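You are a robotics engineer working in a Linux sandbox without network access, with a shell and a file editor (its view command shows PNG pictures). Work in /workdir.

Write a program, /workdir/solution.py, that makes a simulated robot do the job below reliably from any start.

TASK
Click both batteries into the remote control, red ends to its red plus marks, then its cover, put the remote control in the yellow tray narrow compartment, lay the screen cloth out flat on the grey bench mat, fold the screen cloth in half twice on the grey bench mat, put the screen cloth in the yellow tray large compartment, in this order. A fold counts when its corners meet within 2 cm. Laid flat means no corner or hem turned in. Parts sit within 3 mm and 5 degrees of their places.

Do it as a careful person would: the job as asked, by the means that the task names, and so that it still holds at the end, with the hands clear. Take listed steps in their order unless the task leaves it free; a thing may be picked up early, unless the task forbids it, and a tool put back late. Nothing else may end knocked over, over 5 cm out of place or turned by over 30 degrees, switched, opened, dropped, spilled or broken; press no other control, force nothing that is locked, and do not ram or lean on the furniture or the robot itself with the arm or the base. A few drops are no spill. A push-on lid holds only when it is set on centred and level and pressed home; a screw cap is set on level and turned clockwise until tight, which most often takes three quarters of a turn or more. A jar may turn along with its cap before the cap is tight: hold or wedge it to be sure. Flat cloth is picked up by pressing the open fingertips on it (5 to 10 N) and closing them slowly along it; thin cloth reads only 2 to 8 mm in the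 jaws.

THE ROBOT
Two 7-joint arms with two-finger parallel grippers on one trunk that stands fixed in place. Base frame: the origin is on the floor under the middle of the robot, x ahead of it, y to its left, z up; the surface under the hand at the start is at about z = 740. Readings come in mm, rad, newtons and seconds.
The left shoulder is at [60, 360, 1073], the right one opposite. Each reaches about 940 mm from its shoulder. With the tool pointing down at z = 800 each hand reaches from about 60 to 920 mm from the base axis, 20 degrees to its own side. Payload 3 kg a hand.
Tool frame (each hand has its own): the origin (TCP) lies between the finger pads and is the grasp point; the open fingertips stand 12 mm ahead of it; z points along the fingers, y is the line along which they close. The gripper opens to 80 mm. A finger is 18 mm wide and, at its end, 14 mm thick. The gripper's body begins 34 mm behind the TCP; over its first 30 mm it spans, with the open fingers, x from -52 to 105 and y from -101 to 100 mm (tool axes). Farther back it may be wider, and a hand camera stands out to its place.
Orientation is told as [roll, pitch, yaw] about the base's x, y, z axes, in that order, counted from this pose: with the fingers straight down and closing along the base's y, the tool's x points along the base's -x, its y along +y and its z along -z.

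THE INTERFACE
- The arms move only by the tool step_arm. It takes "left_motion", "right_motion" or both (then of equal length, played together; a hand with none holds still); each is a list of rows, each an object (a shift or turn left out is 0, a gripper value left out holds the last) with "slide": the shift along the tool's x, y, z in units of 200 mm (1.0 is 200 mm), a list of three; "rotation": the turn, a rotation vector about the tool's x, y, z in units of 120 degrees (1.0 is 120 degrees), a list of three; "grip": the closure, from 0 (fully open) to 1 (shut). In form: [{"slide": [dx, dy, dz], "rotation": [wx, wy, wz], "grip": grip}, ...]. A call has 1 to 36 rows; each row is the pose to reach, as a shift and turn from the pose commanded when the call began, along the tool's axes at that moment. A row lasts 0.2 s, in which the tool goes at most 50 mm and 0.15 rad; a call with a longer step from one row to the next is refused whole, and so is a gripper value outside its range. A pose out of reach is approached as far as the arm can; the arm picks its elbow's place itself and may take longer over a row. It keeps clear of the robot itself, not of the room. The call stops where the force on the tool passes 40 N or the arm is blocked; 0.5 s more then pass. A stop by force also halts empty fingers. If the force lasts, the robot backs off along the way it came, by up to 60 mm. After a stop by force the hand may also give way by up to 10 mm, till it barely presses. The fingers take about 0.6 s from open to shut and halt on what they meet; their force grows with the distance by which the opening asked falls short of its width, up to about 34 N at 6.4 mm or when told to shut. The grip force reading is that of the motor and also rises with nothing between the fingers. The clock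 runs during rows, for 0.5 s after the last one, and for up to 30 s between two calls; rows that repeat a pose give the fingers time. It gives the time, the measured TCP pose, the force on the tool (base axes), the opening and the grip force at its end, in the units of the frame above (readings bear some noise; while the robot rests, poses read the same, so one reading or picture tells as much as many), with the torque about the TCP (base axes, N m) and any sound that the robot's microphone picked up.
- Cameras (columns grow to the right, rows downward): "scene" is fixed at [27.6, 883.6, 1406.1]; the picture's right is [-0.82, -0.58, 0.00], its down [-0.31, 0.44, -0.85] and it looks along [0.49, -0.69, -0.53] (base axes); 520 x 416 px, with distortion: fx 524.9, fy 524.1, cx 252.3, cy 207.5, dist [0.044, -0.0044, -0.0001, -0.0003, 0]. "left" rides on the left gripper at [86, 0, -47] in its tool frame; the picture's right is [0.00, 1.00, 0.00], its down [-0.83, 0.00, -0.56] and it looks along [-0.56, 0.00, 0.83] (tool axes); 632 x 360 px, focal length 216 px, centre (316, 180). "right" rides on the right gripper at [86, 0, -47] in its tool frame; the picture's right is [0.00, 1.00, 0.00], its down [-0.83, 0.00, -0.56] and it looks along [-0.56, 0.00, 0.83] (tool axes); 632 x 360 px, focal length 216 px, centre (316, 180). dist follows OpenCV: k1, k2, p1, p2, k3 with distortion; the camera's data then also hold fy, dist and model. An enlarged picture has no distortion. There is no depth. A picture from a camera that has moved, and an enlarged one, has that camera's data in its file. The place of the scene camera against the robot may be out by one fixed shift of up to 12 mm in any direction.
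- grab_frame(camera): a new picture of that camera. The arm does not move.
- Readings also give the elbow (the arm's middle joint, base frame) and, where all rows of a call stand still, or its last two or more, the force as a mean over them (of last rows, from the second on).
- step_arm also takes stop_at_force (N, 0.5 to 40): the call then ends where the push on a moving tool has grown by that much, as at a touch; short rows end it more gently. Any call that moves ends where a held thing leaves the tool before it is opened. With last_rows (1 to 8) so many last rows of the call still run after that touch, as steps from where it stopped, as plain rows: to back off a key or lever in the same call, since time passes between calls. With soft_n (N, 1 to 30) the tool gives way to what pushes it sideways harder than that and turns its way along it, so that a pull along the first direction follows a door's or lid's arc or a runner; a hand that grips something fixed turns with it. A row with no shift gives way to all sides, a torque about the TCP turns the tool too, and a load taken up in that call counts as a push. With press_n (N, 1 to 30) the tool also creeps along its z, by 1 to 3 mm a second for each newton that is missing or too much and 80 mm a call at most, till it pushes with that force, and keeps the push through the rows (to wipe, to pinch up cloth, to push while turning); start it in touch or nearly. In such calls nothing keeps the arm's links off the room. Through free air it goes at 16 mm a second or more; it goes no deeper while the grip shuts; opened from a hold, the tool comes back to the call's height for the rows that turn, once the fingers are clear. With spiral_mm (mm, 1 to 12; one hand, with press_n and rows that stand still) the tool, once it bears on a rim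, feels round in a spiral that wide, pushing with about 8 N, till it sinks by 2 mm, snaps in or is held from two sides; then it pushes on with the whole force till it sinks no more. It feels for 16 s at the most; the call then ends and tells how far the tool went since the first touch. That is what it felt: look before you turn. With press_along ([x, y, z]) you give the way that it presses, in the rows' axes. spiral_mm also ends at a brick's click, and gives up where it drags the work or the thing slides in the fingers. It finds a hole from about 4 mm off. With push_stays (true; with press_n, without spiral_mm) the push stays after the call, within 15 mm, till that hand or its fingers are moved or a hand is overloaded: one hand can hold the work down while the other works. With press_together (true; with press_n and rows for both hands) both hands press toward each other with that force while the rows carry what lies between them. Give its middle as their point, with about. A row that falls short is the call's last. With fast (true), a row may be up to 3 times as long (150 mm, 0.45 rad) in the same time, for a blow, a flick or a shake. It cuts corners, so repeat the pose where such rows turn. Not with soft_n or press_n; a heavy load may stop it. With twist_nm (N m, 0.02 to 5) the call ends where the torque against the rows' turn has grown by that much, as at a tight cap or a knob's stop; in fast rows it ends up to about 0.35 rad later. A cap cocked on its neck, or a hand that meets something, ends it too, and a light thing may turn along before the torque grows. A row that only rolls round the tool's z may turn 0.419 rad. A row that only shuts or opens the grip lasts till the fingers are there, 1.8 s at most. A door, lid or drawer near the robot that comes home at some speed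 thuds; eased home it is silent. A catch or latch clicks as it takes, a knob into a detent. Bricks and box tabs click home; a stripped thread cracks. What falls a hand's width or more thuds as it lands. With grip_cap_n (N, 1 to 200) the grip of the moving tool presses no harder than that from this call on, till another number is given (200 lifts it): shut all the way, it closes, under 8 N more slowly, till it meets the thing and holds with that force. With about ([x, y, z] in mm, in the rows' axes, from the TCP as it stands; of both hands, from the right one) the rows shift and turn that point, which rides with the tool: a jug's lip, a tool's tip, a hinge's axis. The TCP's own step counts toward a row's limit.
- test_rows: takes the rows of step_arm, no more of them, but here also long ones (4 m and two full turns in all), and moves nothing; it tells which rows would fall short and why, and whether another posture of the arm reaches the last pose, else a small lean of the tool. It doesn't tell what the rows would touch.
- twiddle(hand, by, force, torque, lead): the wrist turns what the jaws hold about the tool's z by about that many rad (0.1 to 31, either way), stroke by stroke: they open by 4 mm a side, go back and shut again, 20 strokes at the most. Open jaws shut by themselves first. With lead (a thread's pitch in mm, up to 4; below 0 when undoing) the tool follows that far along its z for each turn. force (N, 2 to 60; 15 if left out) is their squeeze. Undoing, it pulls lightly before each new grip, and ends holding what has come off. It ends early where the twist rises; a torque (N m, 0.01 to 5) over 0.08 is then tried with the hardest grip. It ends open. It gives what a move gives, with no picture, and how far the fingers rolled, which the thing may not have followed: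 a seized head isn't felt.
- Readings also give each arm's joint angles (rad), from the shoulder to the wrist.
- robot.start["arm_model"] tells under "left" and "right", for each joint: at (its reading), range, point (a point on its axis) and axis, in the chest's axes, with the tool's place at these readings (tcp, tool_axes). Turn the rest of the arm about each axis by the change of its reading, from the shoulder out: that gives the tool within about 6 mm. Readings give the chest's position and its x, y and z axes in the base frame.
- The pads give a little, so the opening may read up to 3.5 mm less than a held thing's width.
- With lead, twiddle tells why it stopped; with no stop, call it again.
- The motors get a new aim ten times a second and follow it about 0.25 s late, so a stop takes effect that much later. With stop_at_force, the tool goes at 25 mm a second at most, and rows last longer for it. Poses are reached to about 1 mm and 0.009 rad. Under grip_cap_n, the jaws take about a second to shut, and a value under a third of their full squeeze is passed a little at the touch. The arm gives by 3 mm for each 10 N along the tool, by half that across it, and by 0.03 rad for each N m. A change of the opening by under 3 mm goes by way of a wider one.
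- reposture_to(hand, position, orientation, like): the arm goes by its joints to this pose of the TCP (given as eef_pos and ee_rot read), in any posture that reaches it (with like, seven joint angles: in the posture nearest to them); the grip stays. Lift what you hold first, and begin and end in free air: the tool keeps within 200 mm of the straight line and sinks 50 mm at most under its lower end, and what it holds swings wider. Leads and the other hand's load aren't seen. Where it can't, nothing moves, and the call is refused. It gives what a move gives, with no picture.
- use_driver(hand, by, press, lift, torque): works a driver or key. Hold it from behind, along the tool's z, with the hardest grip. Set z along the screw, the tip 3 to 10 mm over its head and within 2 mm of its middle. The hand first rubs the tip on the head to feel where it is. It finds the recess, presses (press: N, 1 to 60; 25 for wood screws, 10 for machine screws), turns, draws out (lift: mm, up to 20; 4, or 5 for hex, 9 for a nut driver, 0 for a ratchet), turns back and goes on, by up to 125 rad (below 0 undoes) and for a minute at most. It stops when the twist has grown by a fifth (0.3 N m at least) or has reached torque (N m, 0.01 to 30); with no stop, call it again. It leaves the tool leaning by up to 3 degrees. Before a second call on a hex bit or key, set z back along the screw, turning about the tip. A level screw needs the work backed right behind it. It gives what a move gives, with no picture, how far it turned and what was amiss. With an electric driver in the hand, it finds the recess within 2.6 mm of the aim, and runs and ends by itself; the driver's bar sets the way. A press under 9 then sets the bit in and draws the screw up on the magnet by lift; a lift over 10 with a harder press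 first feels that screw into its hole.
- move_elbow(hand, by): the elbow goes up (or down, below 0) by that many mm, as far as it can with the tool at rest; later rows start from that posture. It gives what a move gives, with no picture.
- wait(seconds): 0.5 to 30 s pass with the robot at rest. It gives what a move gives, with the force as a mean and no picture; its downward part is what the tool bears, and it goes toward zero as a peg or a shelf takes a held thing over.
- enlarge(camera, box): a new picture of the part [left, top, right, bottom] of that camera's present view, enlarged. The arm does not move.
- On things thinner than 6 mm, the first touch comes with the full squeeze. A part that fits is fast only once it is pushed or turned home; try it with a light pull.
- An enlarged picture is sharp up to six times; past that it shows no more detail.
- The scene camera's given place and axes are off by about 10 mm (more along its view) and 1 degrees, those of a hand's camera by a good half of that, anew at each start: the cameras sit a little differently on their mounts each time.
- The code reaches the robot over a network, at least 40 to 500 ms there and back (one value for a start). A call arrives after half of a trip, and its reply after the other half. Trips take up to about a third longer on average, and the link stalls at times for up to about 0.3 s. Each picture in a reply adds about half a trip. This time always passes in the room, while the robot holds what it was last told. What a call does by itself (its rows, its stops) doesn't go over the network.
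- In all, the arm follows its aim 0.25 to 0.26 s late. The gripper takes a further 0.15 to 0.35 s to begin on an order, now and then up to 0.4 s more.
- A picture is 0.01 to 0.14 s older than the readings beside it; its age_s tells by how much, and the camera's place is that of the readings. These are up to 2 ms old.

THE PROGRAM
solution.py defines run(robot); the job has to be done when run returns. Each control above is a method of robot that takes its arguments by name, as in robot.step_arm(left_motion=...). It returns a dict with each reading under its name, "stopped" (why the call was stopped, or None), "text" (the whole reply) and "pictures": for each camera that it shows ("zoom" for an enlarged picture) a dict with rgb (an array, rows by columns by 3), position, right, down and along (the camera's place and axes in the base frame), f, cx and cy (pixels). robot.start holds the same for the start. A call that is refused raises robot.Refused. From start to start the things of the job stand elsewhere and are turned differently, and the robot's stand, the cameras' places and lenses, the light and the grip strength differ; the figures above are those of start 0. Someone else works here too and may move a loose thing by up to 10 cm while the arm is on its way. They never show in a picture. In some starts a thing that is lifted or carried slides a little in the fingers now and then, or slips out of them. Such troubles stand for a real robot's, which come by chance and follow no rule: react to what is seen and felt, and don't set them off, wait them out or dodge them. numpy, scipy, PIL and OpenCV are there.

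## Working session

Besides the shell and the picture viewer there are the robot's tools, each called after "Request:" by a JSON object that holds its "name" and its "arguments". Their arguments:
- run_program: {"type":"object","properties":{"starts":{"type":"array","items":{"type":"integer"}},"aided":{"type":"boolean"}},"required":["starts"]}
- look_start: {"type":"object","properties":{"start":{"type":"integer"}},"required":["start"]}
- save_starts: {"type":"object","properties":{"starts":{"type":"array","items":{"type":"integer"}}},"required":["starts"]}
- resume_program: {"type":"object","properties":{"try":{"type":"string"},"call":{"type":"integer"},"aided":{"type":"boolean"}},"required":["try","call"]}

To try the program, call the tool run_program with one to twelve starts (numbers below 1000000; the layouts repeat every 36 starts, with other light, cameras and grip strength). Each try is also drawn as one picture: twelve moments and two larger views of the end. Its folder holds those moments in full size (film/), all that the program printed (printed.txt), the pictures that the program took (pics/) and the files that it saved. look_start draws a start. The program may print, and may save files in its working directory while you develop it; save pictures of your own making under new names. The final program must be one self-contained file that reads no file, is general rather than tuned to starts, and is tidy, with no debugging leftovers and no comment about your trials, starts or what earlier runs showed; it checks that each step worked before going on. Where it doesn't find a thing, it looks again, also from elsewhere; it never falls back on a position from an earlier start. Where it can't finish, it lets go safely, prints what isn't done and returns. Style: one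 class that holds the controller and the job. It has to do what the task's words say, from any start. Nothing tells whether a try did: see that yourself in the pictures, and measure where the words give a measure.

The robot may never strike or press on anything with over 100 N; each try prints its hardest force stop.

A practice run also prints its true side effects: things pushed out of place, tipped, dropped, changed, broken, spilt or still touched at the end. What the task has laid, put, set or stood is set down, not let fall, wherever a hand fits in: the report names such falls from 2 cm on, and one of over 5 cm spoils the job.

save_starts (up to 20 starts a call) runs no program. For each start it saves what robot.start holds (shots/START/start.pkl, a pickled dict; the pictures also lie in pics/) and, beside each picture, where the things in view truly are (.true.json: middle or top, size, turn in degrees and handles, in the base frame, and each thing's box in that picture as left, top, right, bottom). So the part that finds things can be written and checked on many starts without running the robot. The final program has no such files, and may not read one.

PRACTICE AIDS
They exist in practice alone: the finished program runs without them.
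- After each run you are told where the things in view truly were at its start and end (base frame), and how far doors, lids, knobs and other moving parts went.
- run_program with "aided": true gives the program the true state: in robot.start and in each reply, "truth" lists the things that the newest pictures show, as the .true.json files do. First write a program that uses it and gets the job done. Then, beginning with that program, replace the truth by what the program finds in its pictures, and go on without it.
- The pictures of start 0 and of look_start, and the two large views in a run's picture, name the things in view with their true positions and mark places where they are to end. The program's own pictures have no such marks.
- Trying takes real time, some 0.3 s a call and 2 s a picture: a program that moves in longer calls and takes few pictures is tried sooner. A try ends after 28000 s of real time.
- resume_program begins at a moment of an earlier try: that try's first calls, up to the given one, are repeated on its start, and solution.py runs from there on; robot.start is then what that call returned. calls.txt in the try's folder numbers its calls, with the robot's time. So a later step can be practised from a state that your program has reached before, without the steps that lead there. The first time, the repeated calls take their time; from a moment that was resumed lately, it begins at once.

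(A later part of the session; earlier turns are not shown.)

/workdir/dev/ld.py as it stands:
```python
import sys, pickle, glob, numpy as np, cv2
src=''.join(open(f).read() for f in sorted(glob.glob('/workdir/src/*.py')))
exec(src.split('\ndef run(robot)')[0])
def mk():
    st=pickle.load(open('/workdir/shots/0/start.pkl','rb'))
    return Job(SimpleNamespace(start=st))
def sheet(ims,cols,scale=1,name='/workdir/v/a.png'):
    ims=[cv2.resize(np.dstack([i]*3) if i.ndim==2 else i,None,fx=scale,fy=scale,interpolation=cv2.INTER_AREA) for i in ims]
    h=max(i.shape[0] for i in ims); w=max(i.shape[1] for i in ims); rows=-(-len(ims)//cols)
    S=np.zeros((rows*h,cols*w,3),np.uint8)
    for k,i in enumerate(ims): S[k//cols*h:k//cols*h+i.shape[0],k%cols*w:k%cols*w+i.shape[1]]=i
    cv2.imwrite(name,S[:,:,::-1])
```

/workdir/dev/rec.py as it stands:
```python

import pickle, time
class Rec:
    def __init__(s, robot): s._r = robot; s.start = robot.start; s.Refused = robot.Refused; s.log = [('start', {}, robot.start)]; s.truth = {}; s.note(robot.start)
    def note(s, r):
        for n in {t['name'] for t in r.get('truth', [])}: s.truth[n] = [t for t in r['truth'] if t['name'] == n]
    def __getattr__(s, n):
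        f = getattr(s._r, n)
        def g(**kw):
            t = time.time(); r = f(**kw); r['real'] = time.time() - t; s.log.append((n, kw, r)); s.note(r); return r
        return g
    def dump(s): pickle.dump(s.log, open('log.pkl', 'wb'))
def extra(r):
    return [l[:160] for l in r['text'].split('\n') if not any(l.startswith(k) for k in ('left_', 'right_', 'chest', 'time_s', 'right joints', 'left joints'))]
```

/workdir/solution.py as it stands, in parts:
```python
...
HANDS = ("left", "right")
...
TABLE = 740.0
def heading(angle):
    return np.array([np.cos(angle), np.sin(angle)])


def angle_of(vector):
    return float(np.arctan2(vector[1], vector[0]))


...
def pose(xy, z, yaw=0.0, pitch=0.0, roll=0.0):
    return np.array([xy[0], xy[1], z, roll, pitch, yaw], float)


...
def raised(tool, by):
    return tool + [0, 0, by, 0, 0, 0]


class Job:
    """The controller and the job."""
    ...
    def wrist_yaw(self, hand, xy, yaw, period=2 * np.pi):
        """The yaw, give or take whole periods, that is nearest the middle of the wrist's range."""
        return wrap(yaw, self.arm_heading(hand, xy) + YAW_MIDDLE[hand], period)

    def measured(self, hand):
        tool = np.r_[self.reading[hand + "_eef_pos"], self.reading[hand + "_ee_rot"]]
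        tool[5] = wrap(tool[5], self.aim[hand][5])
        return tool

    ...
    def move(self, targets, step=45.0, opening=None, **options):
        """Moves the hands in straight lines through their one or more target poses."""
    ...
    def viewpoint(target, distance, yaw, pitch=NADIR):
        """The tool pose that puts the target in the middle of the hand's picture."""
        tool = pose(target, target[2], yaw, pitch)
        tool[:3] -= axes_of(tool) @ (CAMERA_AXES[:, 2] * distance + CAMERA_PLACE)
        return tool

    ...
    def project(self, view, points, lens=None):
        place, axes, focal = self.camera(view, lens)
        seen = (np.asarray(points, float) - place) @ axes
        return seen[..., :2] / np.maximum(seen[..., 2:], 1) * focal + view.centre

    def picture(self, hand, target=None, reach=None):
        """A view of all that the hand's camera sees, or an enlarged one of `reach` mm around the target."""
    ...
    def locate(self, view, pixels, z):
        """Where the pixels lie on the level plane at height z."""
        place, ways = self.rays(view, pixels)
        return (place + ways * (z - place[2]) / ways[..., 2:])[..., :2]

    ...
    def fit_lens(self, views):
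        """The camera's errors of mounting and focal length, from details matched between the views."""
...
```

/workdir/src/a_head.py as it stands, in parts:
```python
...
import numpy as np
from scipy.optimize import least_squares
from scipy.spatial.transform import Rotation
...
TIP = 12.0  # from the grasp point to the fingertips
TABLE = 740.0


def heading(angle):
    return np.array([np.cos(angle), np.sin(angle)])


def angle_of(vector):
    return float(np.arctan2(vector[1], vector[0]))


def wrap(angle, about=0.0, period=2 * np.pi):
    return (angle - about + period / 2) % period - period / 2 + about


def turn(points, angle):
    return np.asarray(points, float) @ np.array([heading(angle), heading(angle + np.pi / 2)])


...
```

```bash
cd /workdir && cat > dev/o1.py <<'E'
exec(open('/workdir/dev/ld.py').read())
import time
for s in (1,2,3,4,5,6,8,18):
    V,T=pickle.load(open(f'runs/030_start{s}/views.pkl','rb')); j=mk()
    for h in HANDS:
        t=time.time(); l=j.fit_lens(V[h][1:]); print(s,h,None if l is None else l.round(2),*getattr(j,'debug',0),round(time.time()-t,1))
        if l is None: continue
        j.lens[h]=l
        for sub in ([1,2,3,4],):
            l2=j.fit_lens([V[h][i] for i in sub])
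            if l2 is not None:
                v=V['close'][0] if h=='right' else V[h][1]; P=np.r_[j.locate(v,v.rgb.shape[1::-1]*np.array(.5),760),760]; px=j.project(v,P,l2); print('     sub',l2.round(2),'shift at target',(j.locate(v,px,760)-P[:2]).round(2))
E
python3 dev/o1.py
cat > dev/t3.py <<'E'
def run(robot):
    t0 = time.time(); robot = Rec(robot); j = Job(robot); h = 'right'
    j.move({'left': pose([430, 430], 1000), 'right': j.viewpoint([480, -200, TABLE], 370, 0)}); j.picture(h)
    b = robot.truth['remote board'][0]; by = np.radians(b['yaw']); c = np.array(b['centre'][:2])
    k = int(np.argmax([heading(by + i * np.pi / 2)[1] for i in range(4)])); n = heading(by + k * np.pi / 2); half = (78, 105)[k % 2]
    yaw = j.wrist_yaw(h, c, angle_of(n), np.pi); at = c + n * (half + 16)
    j.move({h: pose(at, 830, yaw)}, opening=70); j.move({h: pose(at, 754, yaw)}, step=20)
    for i in range(6):
        j.move({h: j.aim[h] - np.r_[n, 0, 0, 0, 0] * 15}, step=8); print(j.measured(h).round(2), j.reading[h + '_wrist_force'], extra(j.reading))
    j.move({h: j.aim[h] + np.r_[n, 0, 0, 0, 0] * 5}); j.move({h: raised(j.aim[h], 100)}); j.move({'right': j.viewpoint([480, -200, TABLE], 370, 0)}); j.picture(h)
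E
cat src/*.py dev/rec.py dev/t3.py > solution.py
```

```text
1 left [-5.35  4.81 14.34 -1.96 -0.86 -0.6  -0.8 ] [1596  179   67  131  205] 0.134 0.9
     sub [-5.22  4.67 13.56 -1.25 -0.22 -2.45  0.88] shift at target [ 0.08 -0.81]
1 right [-0.64 -0.59 -2.67  1.36  0.72  0.61 -1.26] [637  81  67  81 101] 0.103 0.5
     sub [-0.39 -0.73 -3.26  1.52  0.38  2.27 -0.71] shift at target [-0.19  0.38]
2 left [  6.41   1.58 -11.96   0.43  -3.95   0.58  -0.15] [1193  129   84  130  151] 0.117 0.7
     sub [  6.45   1.56 -12.69   1.03  -3.6   -0.65   1.28] shift at target [ 0.12 -0.58]
2 right [ 2.61  1.36 -2.79 -2.55  2.12 -0.22  0.88] [771 112  88 141 149] 0.123 0.6
     sub [ 2.24  1.52 -1.89 -2.78  2.5  -2.2  -0.02] shift at target [ 0.27 -0.45]
3 left [-2.35  9.3   4.11 -0.7  -2.68  1.86 -2.31] [1463   96   70  152  202] 0.17 0.7
     sub [-1.38  9.97  2.22  0.38 -1.08 -5.91  0.34] shift at target [-0.6  -2.79]
3 right [-1.64 -3.29 -0.69 -3.53  3.58  0.47  5.19] [654  87  71  87 120] 0.14 0.5
     sub [-2.14 -3.35 -2.3   1.01  3.57  0.74 15.37] shift at target [2.53 1.09]
4 left [ 0.6   3.13 -2.37  0.26 -4.63  1.44 -1.5 ] [796  67  66  65 108] 0.151 0.5
     sub [ 0.64  3.31 -3.5   1.64 -3.97 -1.29  1.78] shift at target [ 0.52 -1.46]
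4 right [-3.68  1.67 -6.78  1.19 -0.03  1.49  0.19] [836 110  93 108 158] 0.136 0.5
     sub [-3.26  1.94 -7.08  0.55  0.53 -1.18 -0.64] shift at target [ 0.01 -0.85]
5 left [  2.87  -4.91 -10.58   0.09   1.19   0.24  -0.67] [1496  163  105  109  202] 0.112 0.7
     sub [  3.16  -5.03 -12.4    1.35   1.13   0.92   2.76] shift at target [ 0.85 -0.33]
5 right [-6.92  1.92 10.84 -0.68 -0.45 -0.35  0.12] [709 111  75 132 129] 0.116 0.6
     sub [-7.29  2.13 11.83 -1.13 -0.26 -1.74 -1.46] shift at target [ 0.03 -0.38]
6 left [ 3.17  3.44 -4.35 -1.68 -3.72  2.23  1.36] [1546  112   69  137  169] 0.164 0.8
     sub [ 2.33  3.76 -3.15 -1.56 -3.06 -1.01  1.16] shift at target [-0.39 -1.15]
6 right [ 6.45 -1.7  -6.33 -1.27  2.73  1.32  4.09] [837 143 113 146 129] 0.138 0.6
     sub [ 5.81 -1.54 -4.64 -1.86  3.22 -1.08  1.98] shift at target [ 0.04 -0.6 ]
8 left [-1.91 -1.07 -0.41  0.57 -1.13 -1.14  1.27] [1779  236  141  194  321] 0.128 0.9
     sub [-2.87 -1.17  0.76  1.32 -0.76 -2.18  1.87] shift at target [ 0.43 -0.78]
8 right [-5.65 -7.31 -0.03  1.11 -1.29  1.34  1.98] [506  92  37  64  90] 0.11 0.5
     sub [-5.52 -7.49  0.21  0.32 -1.11  0.95 -0.13] shift at target [-0.41 -0.08]
18 left [ 2.26 -3.31 -2.68  3.5  -0.25 -0.21 -0.26] [963 102  58  91 128] 0.136 0.6
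     sub [ 2.22 -3.34 -2.2   3.03 -0.05 -0.96 -1.49] shift at target [-0.44 -0.03]
18 right [-0.14  0.94  2.94  1.46  1.82 -0.25 -0.34] [687  65  56 117 126] 0.11 0.7
     sub [ 0.19  0.83  3.56 -0.11  2.54 -2.23 -3.3 ] shift at target [-0.37 -0.78]
```

Request:
{"name": "run_program", "arguments": {"starts": [1], "aided": true}}

```text
start 1: the program ran to its end; ended at 27 s after 16 calls; force stops 0; side effects: none; picture: runs/031_start1/film.png
truly, at the start (base frame, mm): remote control middle [379.0, -177.0, 761.0], turned 98.0 degrees; battery middle [436.0, -110.0, 755.0], turned 98.0 degrees; battery middle [471.0, -105.0, 755.0], turned -82.0 degrees; battery cover middle [467.0, -216.0, 757.0], turned 92.0 degrees; yellow tray narrow compartment top [601.0, 412.0, 744.0], turned -79.0 degrees; screen cloth middle [427.0, 127.0, 753.0], its own corners [[355.0, -12.0, 741.0], [551.0, 64.0, 741.0], [495.0, 254.0, 744.0], [290.0, 179.0, 742.0]], 43% lying open; grey bench mat top [480.0, 111.0, 740.0], turned 0.0 degrees; yellow tray large compartment top [450.0, 384.0, 744.0], turned -79.0 degrees; red loom middle [570.0, -436.0, 743.0]; yellow loom middle [670.0, -436.0, 743.0]; remote board middle [421.0, -172.0, 745.0], turned 8.0 degrees; red plug middle [547.0, -518.0, 745.0], turned -85.0 degrees; red plug middle [593.0, -518.0, 745.0], turned -95.0 degrees; yellow tray middle [494.0, 392.0, 752.0], turned -79.0 degrees; yellow plug middle [647.0, -518.0, 745.0], turned -76.0 degrees; yellow plug middle [693.0, -518.0, 745.0], turned -109.0 degrees
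truly, at the end (base frame, mm): remote control middle [392.0, -259.0, 761.0], turned 98.0 degrees; battery middle [447.0, -191.0, 755.0], turned 98.0 degrees; battery middle [483.0, -186.0, 755.0], turned -82.0 degrees; battery cover middle [480.0, -297.0, 757.0], turned 92.0 degrees; yellow tray narrow compartment top [601.0, 412.0, 744.0], turned -79.0 degrees; screen cloth middle [427.0, 127.0, 753.0], its own corners [[355.0, -12.0, 741.0], [551.0, 64.0, 741.0], [495.0, 254.0, 744.0], [290.0, 179.0, 742.0]], 43% lying open; grey bench mat top [480.0, 111.0, 740.0], turned 0.0 degrees; yellow tray large compartment top [450.0, 384.0, 744.0], turned -79.0 degrees; yellow tray middle [494.0, 392.0, 752.0], turned -79.0 degrees; remote board middle [433.0, -253.0, 745.0], turned 8.0 degrees; pilot bulb middle [550.0, 610.0, 765.0], turned -90.0 degrees; control knob middle [595.0, 610.0, 756.0], turned -40.0 degrees; red loom middle [570.0, -436.0, 743.0]; control knob middle [597.0, 655.0, 756.0], turned -125.0 degrees; fuse cap middle [647.0, 620.0, 761.0], turned -90.0 degrees; screening can middle [700.0, 607.0, 778.0], turned -90.0 degrees
[406.   -65.2  754.3   -0.    -0.     1.71] [-0.3, 2.7, 0.3] []
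[407.3  -81.2  754.5   -0.    -0.     1.71] [-0.8, 4.6, 1.8] []
[409.8  -95.9  754.5   -0.    -0.     1.71] [-0.1, 4.6, 0.4] []
[ 411.8  -111.    754.3    -0.     -0.      1.71] [-1.4, 2.6, 5.1] []
[ 413.6  -125.4   754.5    -0.     -0.      1.71] [-1.4, 4.2, 2.6] []
[ 415.8  -140.8   755.     -0.     -0.      1.71] [-0.2, 4.1, 1.1] []
```

```bash
cd /workdir
cat > dev/o2.py <<'E'
exec(open('/workdir/dev/ld.py').read())
ims=[]
for s in (1,3,5,8):
    V,T=pickle.load(open(f'runs/030_start{s}/views.pkl','rb'))
    ims+=[v.rgb for v in V['close']]
sheet(ims,3,1)
E
python3 dev/o2.py
```

```text
(no output)
```

View /workdir/v/a.png

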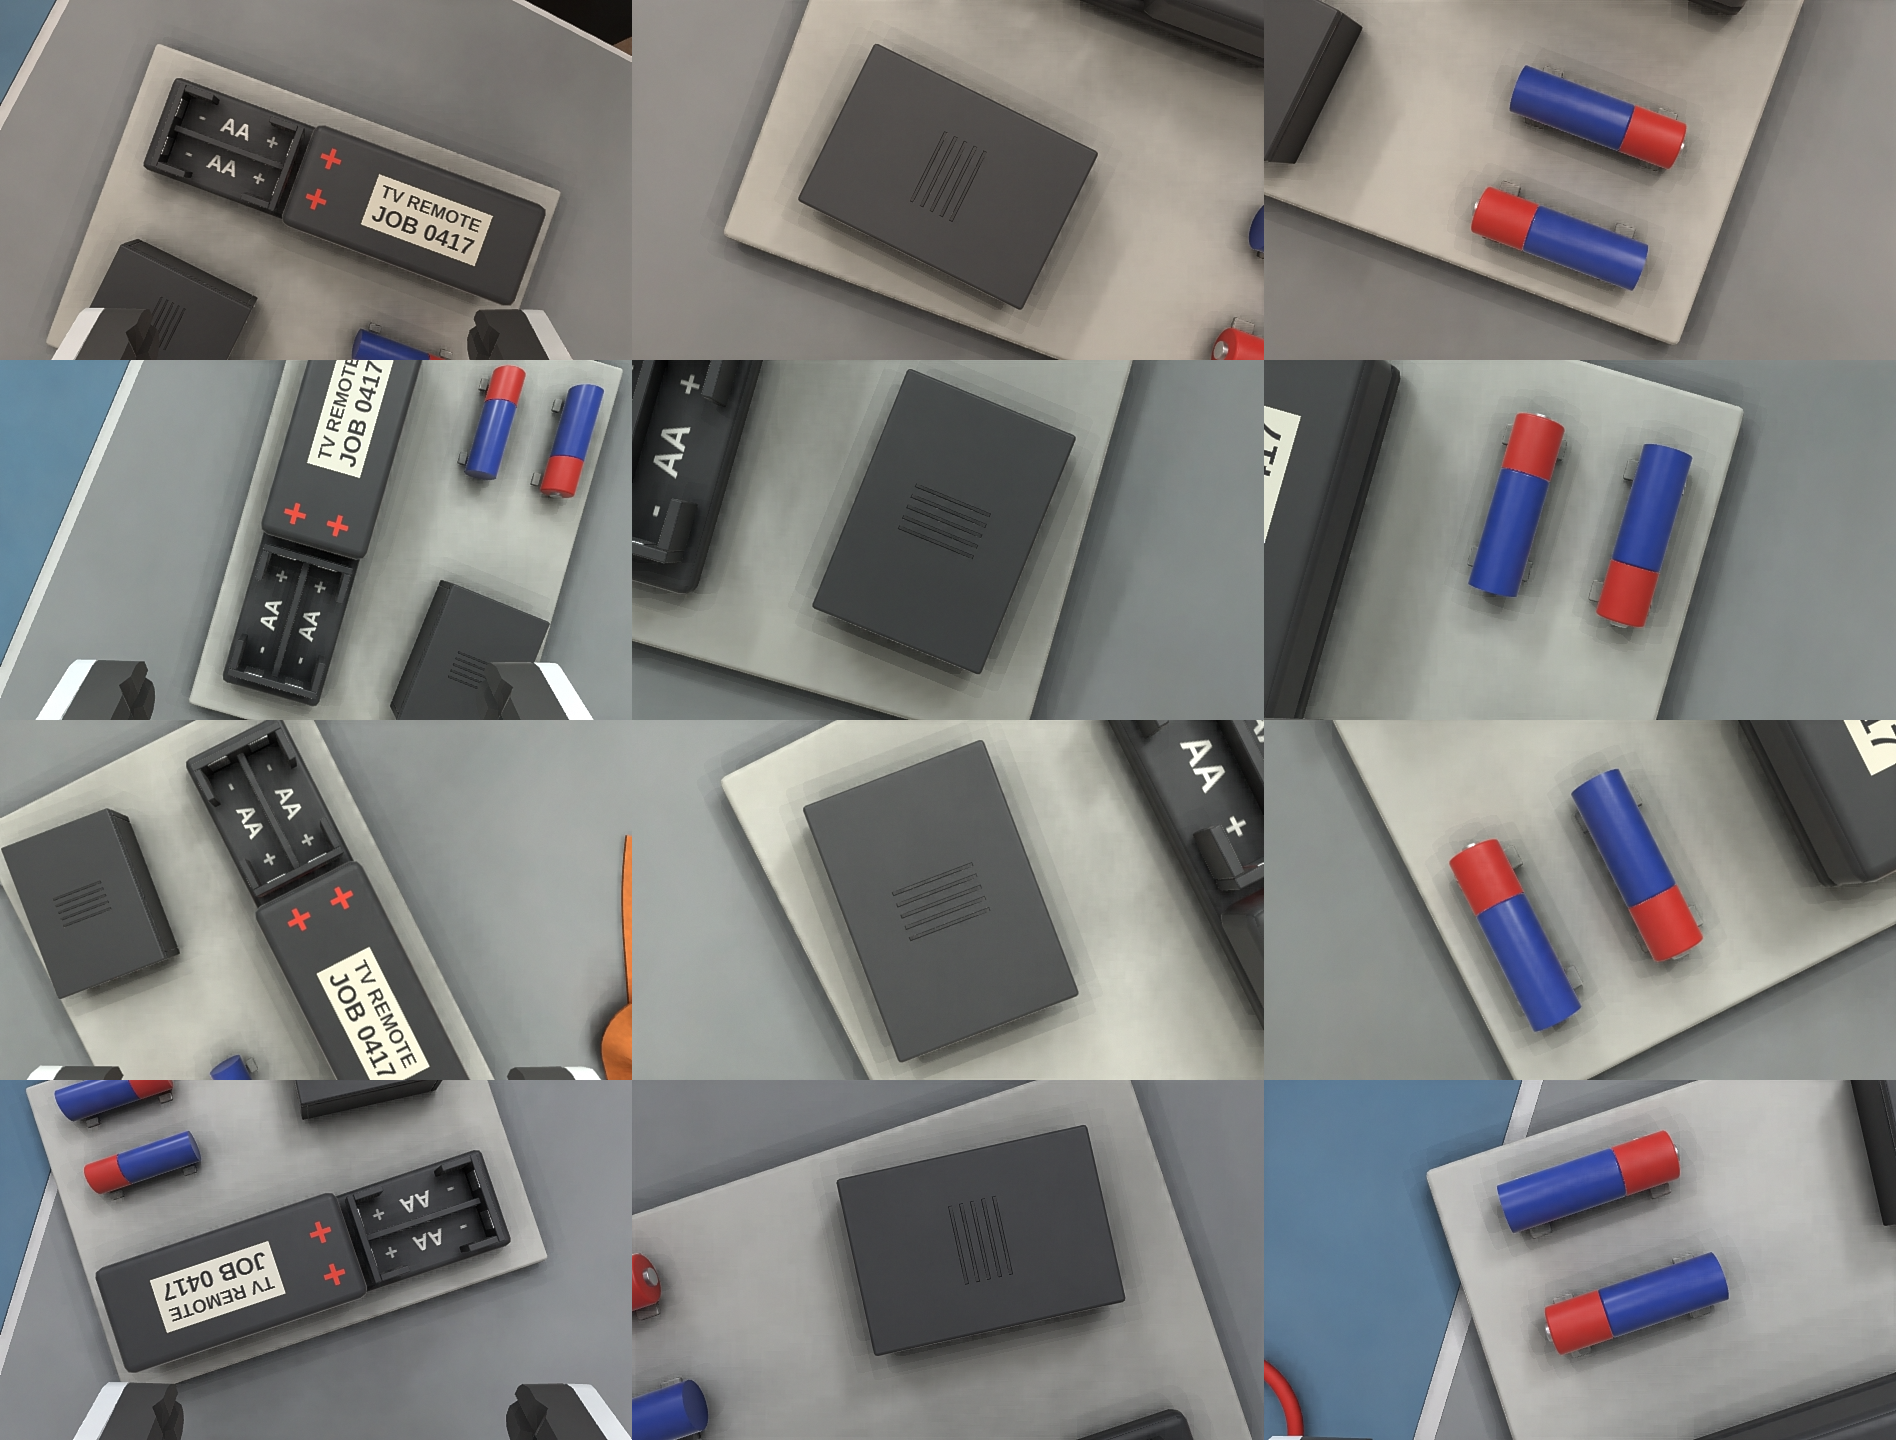

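```bash
cd /workdir && cat > dev/o3.py <<'E'
exec(open('/workdir/dev/ld.py').read())
R={}
def samp(j,v,P,r=1):
    p=np.round(j.project(v,np.array(P,float))).astype(int)
    if not (r<=p[0]<632-r and r<=p[1]<260): return None
    return np.median(v.rgb[p[1]-r:p[1]+r+1,p[0]-r:p[0]+r+1].reshape(-1,3),0)
for f in sorted(glob.glob('runs/0[23][90]_start*/views.pkl')):
    V,T=pickle.load(open(f,'rb')); j=mk()
    for h in HANDS:
        if '029' in f:
            for v in V[h]: v.centre=v.centre-.5
        j.lens[h]=j.fit_lens(V[h][1:]); v=V[h][0]; m=T['grey bench mat'][0]['top']
        g=np.array([[m[0]+a,m[1]+b,740] for a in range(-200,200,10) for b in range(-430,430,10)])
        c=np.array([x for x in (samp(j,v,p,0) for p in g) if x is not None]); sat=1-c.min(1)/c.max(1); c=c[sat<.3]; w=np.median(c,0)
        print(f[5:16],h[0],w,np.percentile(c[:,1]/w[1],[10,90]).round(2),end=' | ')
        rem=T['remote control'][0]; ry=np.radians(rem['yaw']); b=T['battery'][0]; bd=T['remote board'][0]
        pts=dict(cloth=np.r_[np.array(T['screen cloth'][0]['own_corners'][0][:2])*.87+.13*np.array(T['screen cloth'][0]['centre'][:2]),742],cover=np.r_[T['battery cover'][0]['centre'][:2],766],board=np.r_[bd['centre'][:2]+turn([15,5],np.radians(bd['yaw'])),748],
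             blue=np.r_[b['centre'][:2]+turn([-8,0],np.radians(b['yaw'])),757],red=np.r_[b['centre'][:2]+turn([17,0],np.radians(b['yaw'])),757],body=np.r_[rem['centre'][:2]+turn([76,0],ry),775],bluemat=[400,m[1]-480,740])
        if 'yellow tray' in T: pts['tray']=np.r_[T['yellow tray'][0]['centre'][:2],744]
        for k,p in pts.items():
            x=samp(j,v,p)
            if x is None: continue
            x=x/w; hsv=cv2.cvtColor(np.float32([[x]]),cv2.COLOR_RGB2HSV)[0,0]; hsv[0]=wrap(hsv[0],100,360); R.setdefault(k,[]).append(hsv)
    print()
for k,x in R.items(): print(k,len(x),np.percentile(x,[0,10,50,90,100],axis=0).T.round(2).tolist())
E
python3 dev/o3.py
```

```text
029_start0/ l [123.5 118.  108. ] [0.78 1.18] | 029_start0/ r [121. 116. 106.] [0.68 1.15] | 
029_start20 l [130. 128. 128.] [0.6  1.09] | 029_start20 r [135. 134. 131.] [0.78 1.09] | 
029_start22 l [126. 125. 120.] [0.69 1.14] | 029_start22 r [129. 125. 120.] [0.77 1.1 ] | 
029_start31 l [126. 125. 120.] [0.76 1.09] | 029_start31 r [123. 120. 113.] [0.78 1.1 ] | 
029_start33 l [122. 120. 112.] [0.69 1.13] | 029_start33 r [120. 119. 114.] [0.71 1.1 ] | 
029_start7/ l [115. 117. 115.] [0.58 1.09] | 029_start7/ r [120. 122. 123.] [0.76 1.08] | 
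030_start1/ l [116. 115. 111.] [0.74 1.14] | 030_start1/ r [122. 118. 113.] [0.71 1.11] | 
030_start18 l [139. 139. 136.] [0.72 1.09] | 030_start18 r [128. 128. 126.] [0.73 1.06] | 
030_start2/ l [125. 120. 113.] [0.66 1.13] | 030_start2/ r [141. 133. 124.] [0.68 1.13] | 
030_start3/ l [120. 122. 115.] [0.64 1.08] | 030_start3/ r [125. 130. 128.] [0.75 1.12] | 
030_start4/ l [110. 112. 108.] [0.55 1.09] | 030_start4/ r [125. 132. 129.] [0.72 1.08] | 
030_start5/ l [141. 138. 134.] [0.58 1.11] | 030_start5/ r [152. 156. 152.] [0.75 1.1 ] | 
030_start6/ l [132. 123. 112.] [0.75 1.11] | 030_start6/ r [137. 123. 110.] [0.77 1.09] | 
030_start8/ l [155. 160. 163.] [0.67 1.11] | 030_start8/ r [122. 124. 126.] [0.67 1.1 ] | 
cloth 28 [[-60.0, 14.81, 22.34, 22.82, 23.17], [0.01, 0.45, 0.72, 0.72, 0.74], [0.51, 0.92, 1.43, 1.53, 1.56]]
board 27 [[30.2, 32.71, 40.02, 51.15, 231.8], [0.03, 0.03, 0.04, 0.05, 0.1], [0.54, 1.16, 1.28, 1.34, 1.4]]
blue 26 [[-10.96, 229.47, 230.27, 231.82, 263.85], [0.04, 0.5, 0.57, 0.63, 0.66], [0.48, 0.87, 1.04, 1.15, 1.23]]
red 26 [[-41.22, 1.39, 2.04, 4.83, 230.37], [0.11, 0.52, 0.64, 0.73, 0.74], [0.58, 0.89, 1.33, 1.48, 1.57]]
body 25 [[-76.18, -56.91, 46.81, 248.45, 275.92], [0.0, 0.01, 0.01, 0.04, 0.28], [0.32, 0.5, 0.55, 0.63, 1.5]]
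tray 16 [[43.96, 43.97, 45.02, 45.23, 45.46], [0.66, 0.69, 0.71, 0.72, 0.72], [1.22, 1.22, 1.3, 1.54, 1.61]]
cover 24 [[-65.48, -53.18, 31.12, 252.23, 270.98], [0.0, 0.01, 0.03, 0.04, 0.06], [0.41, 0.45, 0.51, 0.57, 0.59]]
bluemat 14 [[40.18, 93.91, 207.49, 208.76, 209.46], [0.03, 0.15, 0.33, 0.34, 0.35], [0.51, 0.81, 1.03, 1.08, 1.1]]/workdir/dev/o3.py:14: RuntimeWarning: invalid value encountered in divide
  c=np.array([x for x in (samp(j,v,p,0) for p in g) if x is not None]); sat=1-c.min(1)/c.max(1); c=c[sat<.3]; w=np.median(c,0)
```

```bash
cd /workdir && cat > src/c_see.py <<'E'

    def tones(self, view):
        """Hue in degrees, saturation, and brightness as a share of the grey mat's."""
        hue, saturation, brightness = cv2.split(cv2.cvtColor(np.float32(view.rgb / self.white[view.hand]), cv2.COLOR_RGB2HSV))
        return wrap(hue, 150, 360), saturation, brightness

    def coloured(self, view, colour):
        hue, saturation, brightness = self.tones(view)
        low, high, least = COLOURS[colour]
        return (hue > low) & (hue < high) & (saturation > least) & (brightness > 0.15)

    def sample(self, view, image, xy, z):
        """The image's values at these places on the level plane at height z; nan outside the view."""
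        xy = np.asarray(xy, float)
        pixels = self.project(view, np.concatenate([xy, np.full(xy.shape[:-1] + (1,), z)], -1))
        return map_coordinates(np.float32(image), np.moveaxis(pixels[..., ::-1], -1, 0), order=1, cval=np.nan)

    def patches(self, view, mask, z, least):
        """The mask's patches of at least that area, as boxes on the level plane at height z, largest first."""
        contours, family = cv2.findContours(np.uint8(mask), cv2.RETR_CCOMP, cv2.CHAIN_APPROX_NONE)
        outlines = [np.float32(self.locate(view, contour[:, 0], z))
                    for index, contour in enumerate(contours) if family[0, index, 3] < 0 and len(contour) > 12]
        boxes = [box_round(outline) for outline in outlines if cv2.contourArea(outline) > least]
        return sorted(boxes, key=lambda box: -box.area)

    def find_remote(self, view, floor=BOARD_TOP):
        """The remote control, by its label and its two red plus marks. Its yaw points from the bay to the label."""
        top = floor + REMOTE_SIZE[2]
        brightness = self.tones(view)[2]
        balanced = view.rgb / self.white[view.hand]
        redness = np.maximum(balanced[..., 0] - balanced[..., 1:].max(-1) - 0.05, 0)
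        for level in (1.05, 0.85, 1.3):
            for label in self.patches(view, brightness > level, top, 500):
                if np.abs(label.size - LABEL_SIZE).max() > 6:
                    continue
                for yaw in (label.yaw, label.yaw + np.pi):
                    areas = [label.centre + turn(grid(8, 8, 0.4) + plus - LABEL_PLACE, yaw) for plus in PLUS_PLACES]
                    reds = [np.nan_to_num(self.sample(view, redness, area, top)) for area in areas]
                    if min(red.mean() for red in reds) > 0.015:
                        marks = np.mean([np.average(area, (0, 1), np.dstack([red, red])) for area, red in zip(areas, reds)], 0)
                        yaw = angle_of(label.centre - marks) - angle_of(LABEL_PLACE - PLUS_PLACES.mean(0))
                        return SimpleNamespace(centre=marks - turn(PLUS_PLACES.mean(0), yaw), yaw=yaw, floor=floor, label=label, marks=marks)
        return None

    def find_batteries(self, view, z=BOARD_TOP + BATTERY_RADIUS):
        """The batteries in view. Their yaws point to their red ends."""
        blue, red = self.coloured(view, "blue"), self.coloured(view, "red")
        ends = self.patches(view, red, z, 90)
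        found = []
        for battery in self.patches(view, cv2.morphologyEx(np.uint8(blue | red), cv2.MORPH_CLOSE, np.ones((5, 5))), z, 450):
            offsets = [turn(end.centre - battery.centre, -battery.yaw) for end in ends]
            offsets = [offset[0] for offset in offsets if np.abs(np.abs(offset) - [17, 0]).max() < 5]
            if np.abs(battery.size - [50, 14]).max() < 7 and len(offsets) == 1:
                battery.yaw += np.pi * (offsets[0] < 0)
                found.append(battery)
        return found

    def find_cover(self, view, floor=BOARD_TOP):
        brightness = self.tones(view)[2]
        for level in (0.75, 0.65, 0.55, 0.9):
            for cover in self.patches(view, brightness < level, floor + COVER_SIZE[2], 2400):
                if np.abs(cover.size - COVER_SIZE[:2] - 3).max() < 6 and cover.area > 0.88 * cover.size.prod():
                    return cover
        return None
E
python3 - <<'E'
s=open('/workdir/src/a_head.py').read()
s=s.replace("from scipy.optimize","from scipy.ndimage import map_coordinates\nfrom scipy.optimize")
s=s.replace('''TABLE = 740.0
''','''TABLE = 740.0

COLOURS = {"red": (-20, 12, 0.35), "orange": (13, 33, 0.45), "yellow": (36, 56, 0.45), "blue": (218, 255, 0.3)}
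BOARD_SIZE = np.array([156.0, 210.0])
BOARD_TOP = TABLE + 8
REMOTE_SIZE = np.array([175.0, 46.0, 27.0])
LABEL_SIZE = np.array([49.0, 25.0])
LABEL_PLACE = np.array([38.0, 0.0])
PLUS_PLACES = np.array([[-6.1, 9.8], [-6.1, -8.0]])
COVER_SIZE = np.array([65.0, 46.0, 18.0])
BATTERY_RADIUS = 7.0
''')
s=s.rstrip('\n')+'''


def grid(half_x, half_y, step):
    return np.dstack(np.meshgrid(np.arange(-half_x, half_x + step / 2, step), np.arange(-half_y, half_y + step / 2, step)))


def box_round(outline):
    """The rectangle whose sides fit the outline best; its yaw is that of its length."""
    centre, size, degrees = cv2.minAreaRect(np.float32(outline))
    half = np.array(sorted(size, reverse=True)) / 2
    yaw = np.radians(degrees) + np.pi / 2 * (size[0] < size[1])
    for limit in (0.25, 0.12, 0.06):
        local = turn(outline - centre, -yaw)
        side = (np.abs(local) - half).argmax(1)
        out, along = np.take_along_axis(local, np.c_[side, 1 - side], 1).T
        near = (np.abs(np.abs(out) - half[side]) < 0.5 + limit * half[1]) & (np.abs(along) < 0.9 * half[1 - side])
        terms = np.c_[side == 0, side == 1, np.sign(out) * (side == 0), np.sign(out) * (side == 1), along * (2 * side - 1)]
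        gaps = out - np.sign(out) * half[side]
        change = np.linalg.solve(terms[near].T @ terms[near] + 1e-3 * np.eye(5), terms[near].T @ gaps[near])
        centre, half, yaw = centre + turn(change[:2], yaw), half + change[2:4], yaw + change[4]
    return SimpleNamespace(centre=centre, size=2 * half, yaw=yaw, outline=outline, area=cv2.contourArea(np.float32(outline)))


'''
open('/workdir/src/a_head.py','w').write(s)
E
cat > dev/o4.py <<'E'
exec(open('/workdir/dev/ld.py').read())
import os
def load(f):
    V,T=pickle.load(open(f,'rb')); j=mk()
    for h in HANDS:
        if '029' in f:
            for v in V[h]: v.centre=v.centre-.5
        c=V[h][0].rgb[60:260].reshape(-1,3).astype(float)+1; j.white[h]=np.median(c[1-c.min(1)/c.max(1)<.25],0)
    if os.path.exists(f+'.lens'): j.lens=pickle.load(open(f+'.lens','rb'))
    else: j.lens={h:j.fit_lens(V[h][1:]) for h in HANDS}; pickle.dump(j.lens,open(f+'.lens','wb'))
    return V,T,j
def err(b,t,period=2*np.pi):
    if b is None: return None
    y=np.radians(t['yaw']); return np.r_[turn(b.centre-t['centre'][:2],-y),np.degrees(wrap(b.yaw-y,0,period))].round(1).tolist()
if __name__=='__main__':
  for f in sorted(glob.glob('runs/030_start*/views.pkl')):
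    V,T,j=load(f); print(f[5:16])
    for n,v in (('survey',V['right'][0]),('cal',V['right'][1]),('close',None)):
        r=j.find_remote(v or V['close'][0]); c=j.find_cover(v or V['close'][1]); B=j.find_batteries(v or V['close'][2])
        print('  ',n,'R',err(r,T['remote control'][0]),r and (r.label.size.round(1),np.linalg.norm(r.label.centre-r.marks).round(1),np.degrees(wrap(r.label.yaw-r.yaw,0,np.pi)).round(1)),'C',err(c,T['battery cover'][0],np.pi),c and c.size.round(1),'B',[(err(b,min(T['battery'],key=lambda t:np.linalg.norm(t['centre'][:2]-b.centre))),b.size.round(1)) for b in B])
E
python3 dev/o4.py | sed 's/array//g; s/np.float64//g'
```

```text
030_start1/
   survey R [0.3, -0.6, -1.0] (([49.1, 21.1]), (46.1), (0.3)) C [0.3, -2.1, -0.3] [62.9 46.7] B [([1.2, -0.2, -1.2], ([49.6, 11.8])), ([-2.0, 1.2, -0.8], ([48.8, 11.9]))]
   cal R [-1.0, -0.4, -1.0] (([49.8, 21.9]), (45.9), (0.3)) C [1.1, -0.1, -1.5] [67.  47.7] B [([-0.7, 0.8, -0.8], ([50. , 13.4])), ([-0.0, -0.2, -1.1], ([49.4, 13.1]))]
   close R [-1.1, -0.5, -1.1] (([49.6, 21.6]), (45.8), (0.2)) C [-0.4, -1.2, -1.1] [63.5 46.9] B [([-1.4, -0.1, -1.1], ([49.5, 13.3])), ([0.3, 0.6, -0.8], ([49.5, 13.3]))]
030_start18
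   survey R [0.4, 0.5, -0.3] (([48.7, 20.6]), (46.2), (0.2)) C [-0.8, 0.3, 0.3] [64.5 46.8] B [([-0.2, 1.0, -0.3], ([52.3, 11.8])), ([-0.3, -1.5, 0.1], ([47.1, 12.2]))]
   cal R [-0.1, 0.4, -0.4] (([50. , 21.9]), (46.1), (0.2)) C [2.6, 1.1, 0.1] [68.2 46.3] B [([-0.3, 0.5, -0.4], ([49.6, 13.2]))]
   close R [-0.1, 0.1, -0.3] (([50.1, 21.9]), (46.3), (0.3)) C [0.9, -1.0, -1.2] [64.6 47.1] B [([-1.0, 0.4, -0.6], ([49.8, 13.5])), ([-1.1, -0.9, -0.3], ([49.7, 13.4]))]
030_start2/
   survey R [0.4, -1.7, -1.0] (([48.9, 21.3]), (45.7), (0.3)) C [0.4, -3.4, -1.3] [62.3 48. ] B [([-0.5, 1.8, -2.9], ([49.3, 12.2])), ([0.2, -1.8, -1.0], ([48.2, 11. ]))]
   cal R [0.4, 0.2, -1.1] (([49.8, 21.9]), (46.0), (0.3)) C [2.7, -0.3, -1.3] [68.3 49.6] B [([-1.2, 0.2, -0.5], ([49.9, 13.3])), ([0.3, -0.2, -1.2], ([49.1, 13. ]))]
   close R [0.3, 0.4, -1.1] (([50. , 21.9]), (46.0), (0.3)) C [0.5, -1.4, -0.6] [64.3 48.4] B [([-1.0, -0.2, -0.7], ([49.6, 13.4])), ([-0.5, 0.2, -1.4], ([49.6, 13.3]))]
030_start3/
   survey R [-2.2, -0.8, -1.0] (([47.7, 20.6]), (45.0), (0.4)) C [-3.8, 2.1, -0.1] [66.7 44.2] B [([2.8, -0.9, -0.2], ([46.9, 11.9])), ([-4.1, -0.3, -0.7], ([47. , 11.5]))]
   cal R [-0.0, 0.1, -1.0] (([48.7, 21.4]), (45.0), (0.3)) C [-2.2, 3.1, -0.3] [68.2 46. ] B [([-0.1, -1.2, -0.5], ([49. , 13.2])), ([-1.4, 0.4, -0.6], ([48.1, 12.9]))]
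   close R [-0.4, 0.4, -1.0] (([45.6, 21.3]), (43.4), (0.4)) C [-2.9, 0.6, -0.7] [67.7 46. ] B [([-1.5, -1.2, -0.5], ([49. , 13.2])), ([-0.3, 0.4, -0.7], ([49. , 13.2]))]
030_start4/
   survey R [0.1, 1.6, -0.9] (([49., 21.]), (45.9), (0.3)) C None None B [([1.0, -0.7, -0.7], ([47.7, 12.6])), ([-0.7, 1.2, -1.1], ([46.6, 12.2]))]
   cal R [0.1, 0.6, -1.0] (([50. , 21.9]), (46.2), (0.3)) C [-2.1, 2.1, -0.7] [68.1 47. ] B [([-0.5, 0.5, -0.8], ([50.1, 13.4])), ([0.2, 0.0, -0.6], ([49.5, 13.2]))]
   close R [-0.5, 0.8, -0.9] (([49.5, 22. ]), (45.9), (0.3)) C [-2.0, 0.2, -0.1] [67.1 46.4] B [([-0.4, 1.1, -0.7], ([50.1, 13.5])), ([-0.4, -0.4, -0.7], ([50. , 13.4]))]
030_start5/
   survey R [0.4, -0.2, -0.9] (([49.6, 21.8]), (45.8), (0.2)) C [2.3, -0.4, -0.3] [67.7 44.2] B [([-0.6, 0.0, -0.1], ([49.7, 11.8])), ([-0.5, -0.7, -0.9], ([48.1, 11.6]))]
   cal R [0.6, 0.1, -0.9] (([49.6, 21.9]), (45.9), (0.3)) C [3.0, 1.1, -0.4] [69.2 46.4] B [([-0.1, -0.4, -0.5], ([49.3, 13. ]))]
   close R [0.4, 0.5, -0.9] (([49.3, 21.7]), (45.7), (0.4)) C [1.0, -0.8, -0.8] [65.3 45.7] B [([-0.5, -0.3, -0.6], ([49.9, 13.4])), ([-0.9, -0.2, -0.7], ([49.8, 13.3]))]
030_start6/
   survey R [1.7, -0.5, -0.8] (([51.4, 24.8]), (45.2), (0.2)) C [6.2, -2.3, -0.5] [65.3 46.5] B [([-0.2, 0.6, -4.0], ([46.6, 13. ])), ([1.7, 1.4, -6.4], ([46.1, 14.6]))]
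   cal R [-0.4, 0.3, -0.8] (([50.5, 22.5]), (45.6), (0.2)) C [1.0, 0.2, -1.5] [63.3 46.6] B [([0.1, -0.2, -0.6], ([50. , 13.1])), ([0.1, 0.1, -0.9], ([49.3, 12.8]))]
   close R [-0.6, 0.3, -1.1] (([50.9, 22.7]), (45.9), (0.2)) C [0.4, -2.4, -1.7] [63.3 45.2] B [([0.8, -0.7, -0.6], ([49.5, 13.2])), ([-1.2, 0.7, -1.5], ([49.5, 13.1]))]
030_start8/
   survey R [0.2, -0.7, -0.3] (([49. , 21.2]), (45.5), (0.3)) C [0.8, 5.4, 0.3] [62.1 51.7] B [([-0.6, -0.2, -0.3], ([48.1, 11.9])), ([-0.2, -0.0, -0.0], ([48.2, 11.6]))]
   cal R [0.2, -1.4, -0.5] (([49. , 21.5]), (45.4), (0.3)) C [2.6, 3.8, -0.5] [65.5 50.8] B [([-0.2, 0.3, -0.7], ([49.1, 13.3])), ([-0.3, -0.7, 0.2], ([48.5, 12.9]))]
   close R [0.2, -1.3, -0.5] (([48.9, 21.5]), (45.2), (0.3)) C [0.8, 0.9, -0.3] [63.5 48.6] B [([0.3, 1.1, -0.6], ([49. , 13.3])), ([-1.2, -1.4, -0.2], ([49.1, 13.1]))]
```

```bash
cd /workdir && cat > dev/o5.py <<'E'
exec(open('/workdir/dev/o4.py').read().split("if __name__")[0])
ims=[]
for f in sorted(glob.glob('runs/030_start*/views.pkl')):
    V,T,j=load(f); m=T['grey bench mat'][0]['top']
    for h in HANDS:
        v=V[h][0]; g=grid(300,600,1.5)+m[:2]; b=j.tones(v)[2]; im=j.sample(v,b,g,740)
        ys=np.arange(-350,350,10.)+(280 if h=='left' else -200); xs=np.arange(-20,20,.25)+m[0]-224; P=np.dstack(np.meshgrid(xs,ys)); s=j.sample(v,b,P,740)
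        from scipy.ndimage import gaussian_filter1d as gf
        e=xs[np.nanargmax(gf(np.nan_to_num(s),4,axis=1),1)]; k=np.polyfit(ys,e,1); ok=np.abs(np.polyval(k,ys)-e)<3; k=np.polyfit(ys[ok],e[ok],1)
        print(f[5:16],h,'edge slope deg',np.degrees(-k[0]).round(2),'x',(e[ok].mean()-m[0]+224).round(1),ok.mean().round(1),j.lens[h].round(1))
        if len(ims)<6: ims.append(np.uint8(np.nan_to_num(np.dstack([j.sample(v,v.rgb[...,c],g,740) for c in range(3)]))))
sheet(ims,6,.75)
E
python3 dev/o5.py; cat runs/030_start1/pics/*zoom.json | head -c 1500; ls runs/030_start1/pics | head
```

```text
030_start1/ left edge slope deg -0.1 x -3.8 1.0 [-5.4  4.8 14.3 -2.  -0.9 -0.6 -0.8]
030_start1/ right edge slope deg -0.17 x -3.0 0.9 [-0.6 -0.6 -2.7  1.4  0.7  0.6 -1.3]
030_start18 left edge slope deg -0.21 x -4.8 0.9 [ 2.3 -3.3 -2.7  3.5 -0.3 -0.2 -0.3]
030_start18 right edge slope deg -0.05 x -3.8 1.0 [-0.1  0.9  2.9  1.5  1.8 -0.2 -0.3]
030_start2/ left edge slope deg -0.41 x -3.0 0.9 [  6.4   1.6 -12.    0.4  -4.    0.6  -0.1]
030_start2/ right edge slope deg -0.44 x -0.2 0.9 [ 2.6  1.4 -2.8 -2.6  2.1 -0.2  0.9]
030_start3/ left edge slope deg -1.44 x -2.6 1.0 [-2.3  9.3  4.1 -0.7 -2.7  1.9 -2.3]
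030_start3/ right edge slope deg -0.35 x 6.1 0.9 [-1.6 -3.3 -0.7 -3.5  3.6  0.5  5.2]
030_start4/ left edge slope deg -1.09 x -1.7 1.0 [ 0.6  3.1 -2.4  0.3 -4.6  1.4 -1.5]
030_start4/ right edge slope deg -0.82 x -4.0 1.0 [-3.7  1.7 -6.8  1.2 -0.   1.5  0.2]
030_start5/ left edge slope deg -0.05 x -1.9 0.9 [  2.9  -4.9 -10.6   0.1   1.2   0.2  -0.7]
030_start5/ right edge slope deg -0.34 x -2.7 1.0 [-6.9  1.9 10.8 -0.7 -0.4 -0.4  0.1]
030_start6/ left edge slope deg -0.91 x -0.7 1.0 [ 3.2  3.4 -4.3 -1.7 -3.7  2.2  1.4]
030_start6/ right edge slope deg -0.04 x -0.8 0.9 [ 6.4 -1.7 -6.3 -1.3  2.7  1.3  4.1]
030_start8/ left edge slope deg -0.01 x -2.1 0.9 [-1.9 -1.1 -0.4  0.6 -1.1 -1.1  1.3]
030_start8/ right edge slope deg -0.46 x 1.1 1.0 [-5.6 -7.3 -0.   1.1 -1.3  1.3  2. ]
{"position": [427.4, 127.4, 1015.2], "right": [0.5385, 0.8426, -0.0016], "down": [0.8426, -0.5385, -0.0043], "along": [-0.0045, 0.0009, -1.0], "f": 491.9, "cx": 318.3, "cy": 180.0, "age_s": 0.046}{"position": [406.5, 185.3, 953.9], "right": [-0.3282, 0.9446, -0.0025], "down": [0.9446, 0.3282, -0.0014], "along": [-0.0005, -0.0028, -1.0], "f": 377.9, "cx": 430.7, "cy": 179.1, "age_s": 0.037}{"position": [356.7, 171.2, 925.5], "right": [0.5324, 0.8465, 0.0032], "down": [0.7622, -0.481, 0.4334], "along": [0.3684, -0.2282, -0.9013], "f": 360.9, "cx": 317.7, "cy": 180.8, "age_s": 0.032}{"position": [366.2, 120.3, 954.2], "right": [0.9943, 0.1063, 0.0042], "down": [0.1063, -0.9943, -0.0006], "along": [0.004, 0.0011, -1.0], "f": 379.1, "cx": 204.5, "cy": 180.9, "age_s": 0.037}{"position": [477.7, 95.4, 943.7], "right": [0.5356, 0.8445, 0.0002], "down": [0.8445, -0.5356, -0.0011], "along": [-0.0008, 0.0008, -1.0], "f": 359.8, "cx": 316.8, "cy": 293.3, "age_s": 0.018}{"position": [421.8, -172.8, 1014.6], "right":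 [-0.461, 0.8874, -0.0012], "down": [0.8874, 0.461, 0.0014], "along": [0.0018, -0.0004, -1.0], "f": 491.9, "cx": 314.9, "cy": 180.0, "age_s": 0.025}{"position": [363.1, -161.3, 954.7], "right": [-0.9825, 0.1864, -0.0004], "down": [0.1864, 0.9825, 0.0013], "along": [0.0006, 0.0013, -1.0], "f": 379.1, "cx": 429.3, "cy": 179.1, "age_s": 0.019}{"position": [348.3, -209.8, 926.7], "right": [-0.4629, 0.8864, 0.0007], "down": [0.8014, 0.4182, 0.4276], "along": [0.3788, 0.1985, -0.9039000_left.json
000_left.png
000_right.json
000_right.png
000_scene.json
000_scene.png
002_left.json
002_left.png
003_right.json
003_right.png
```

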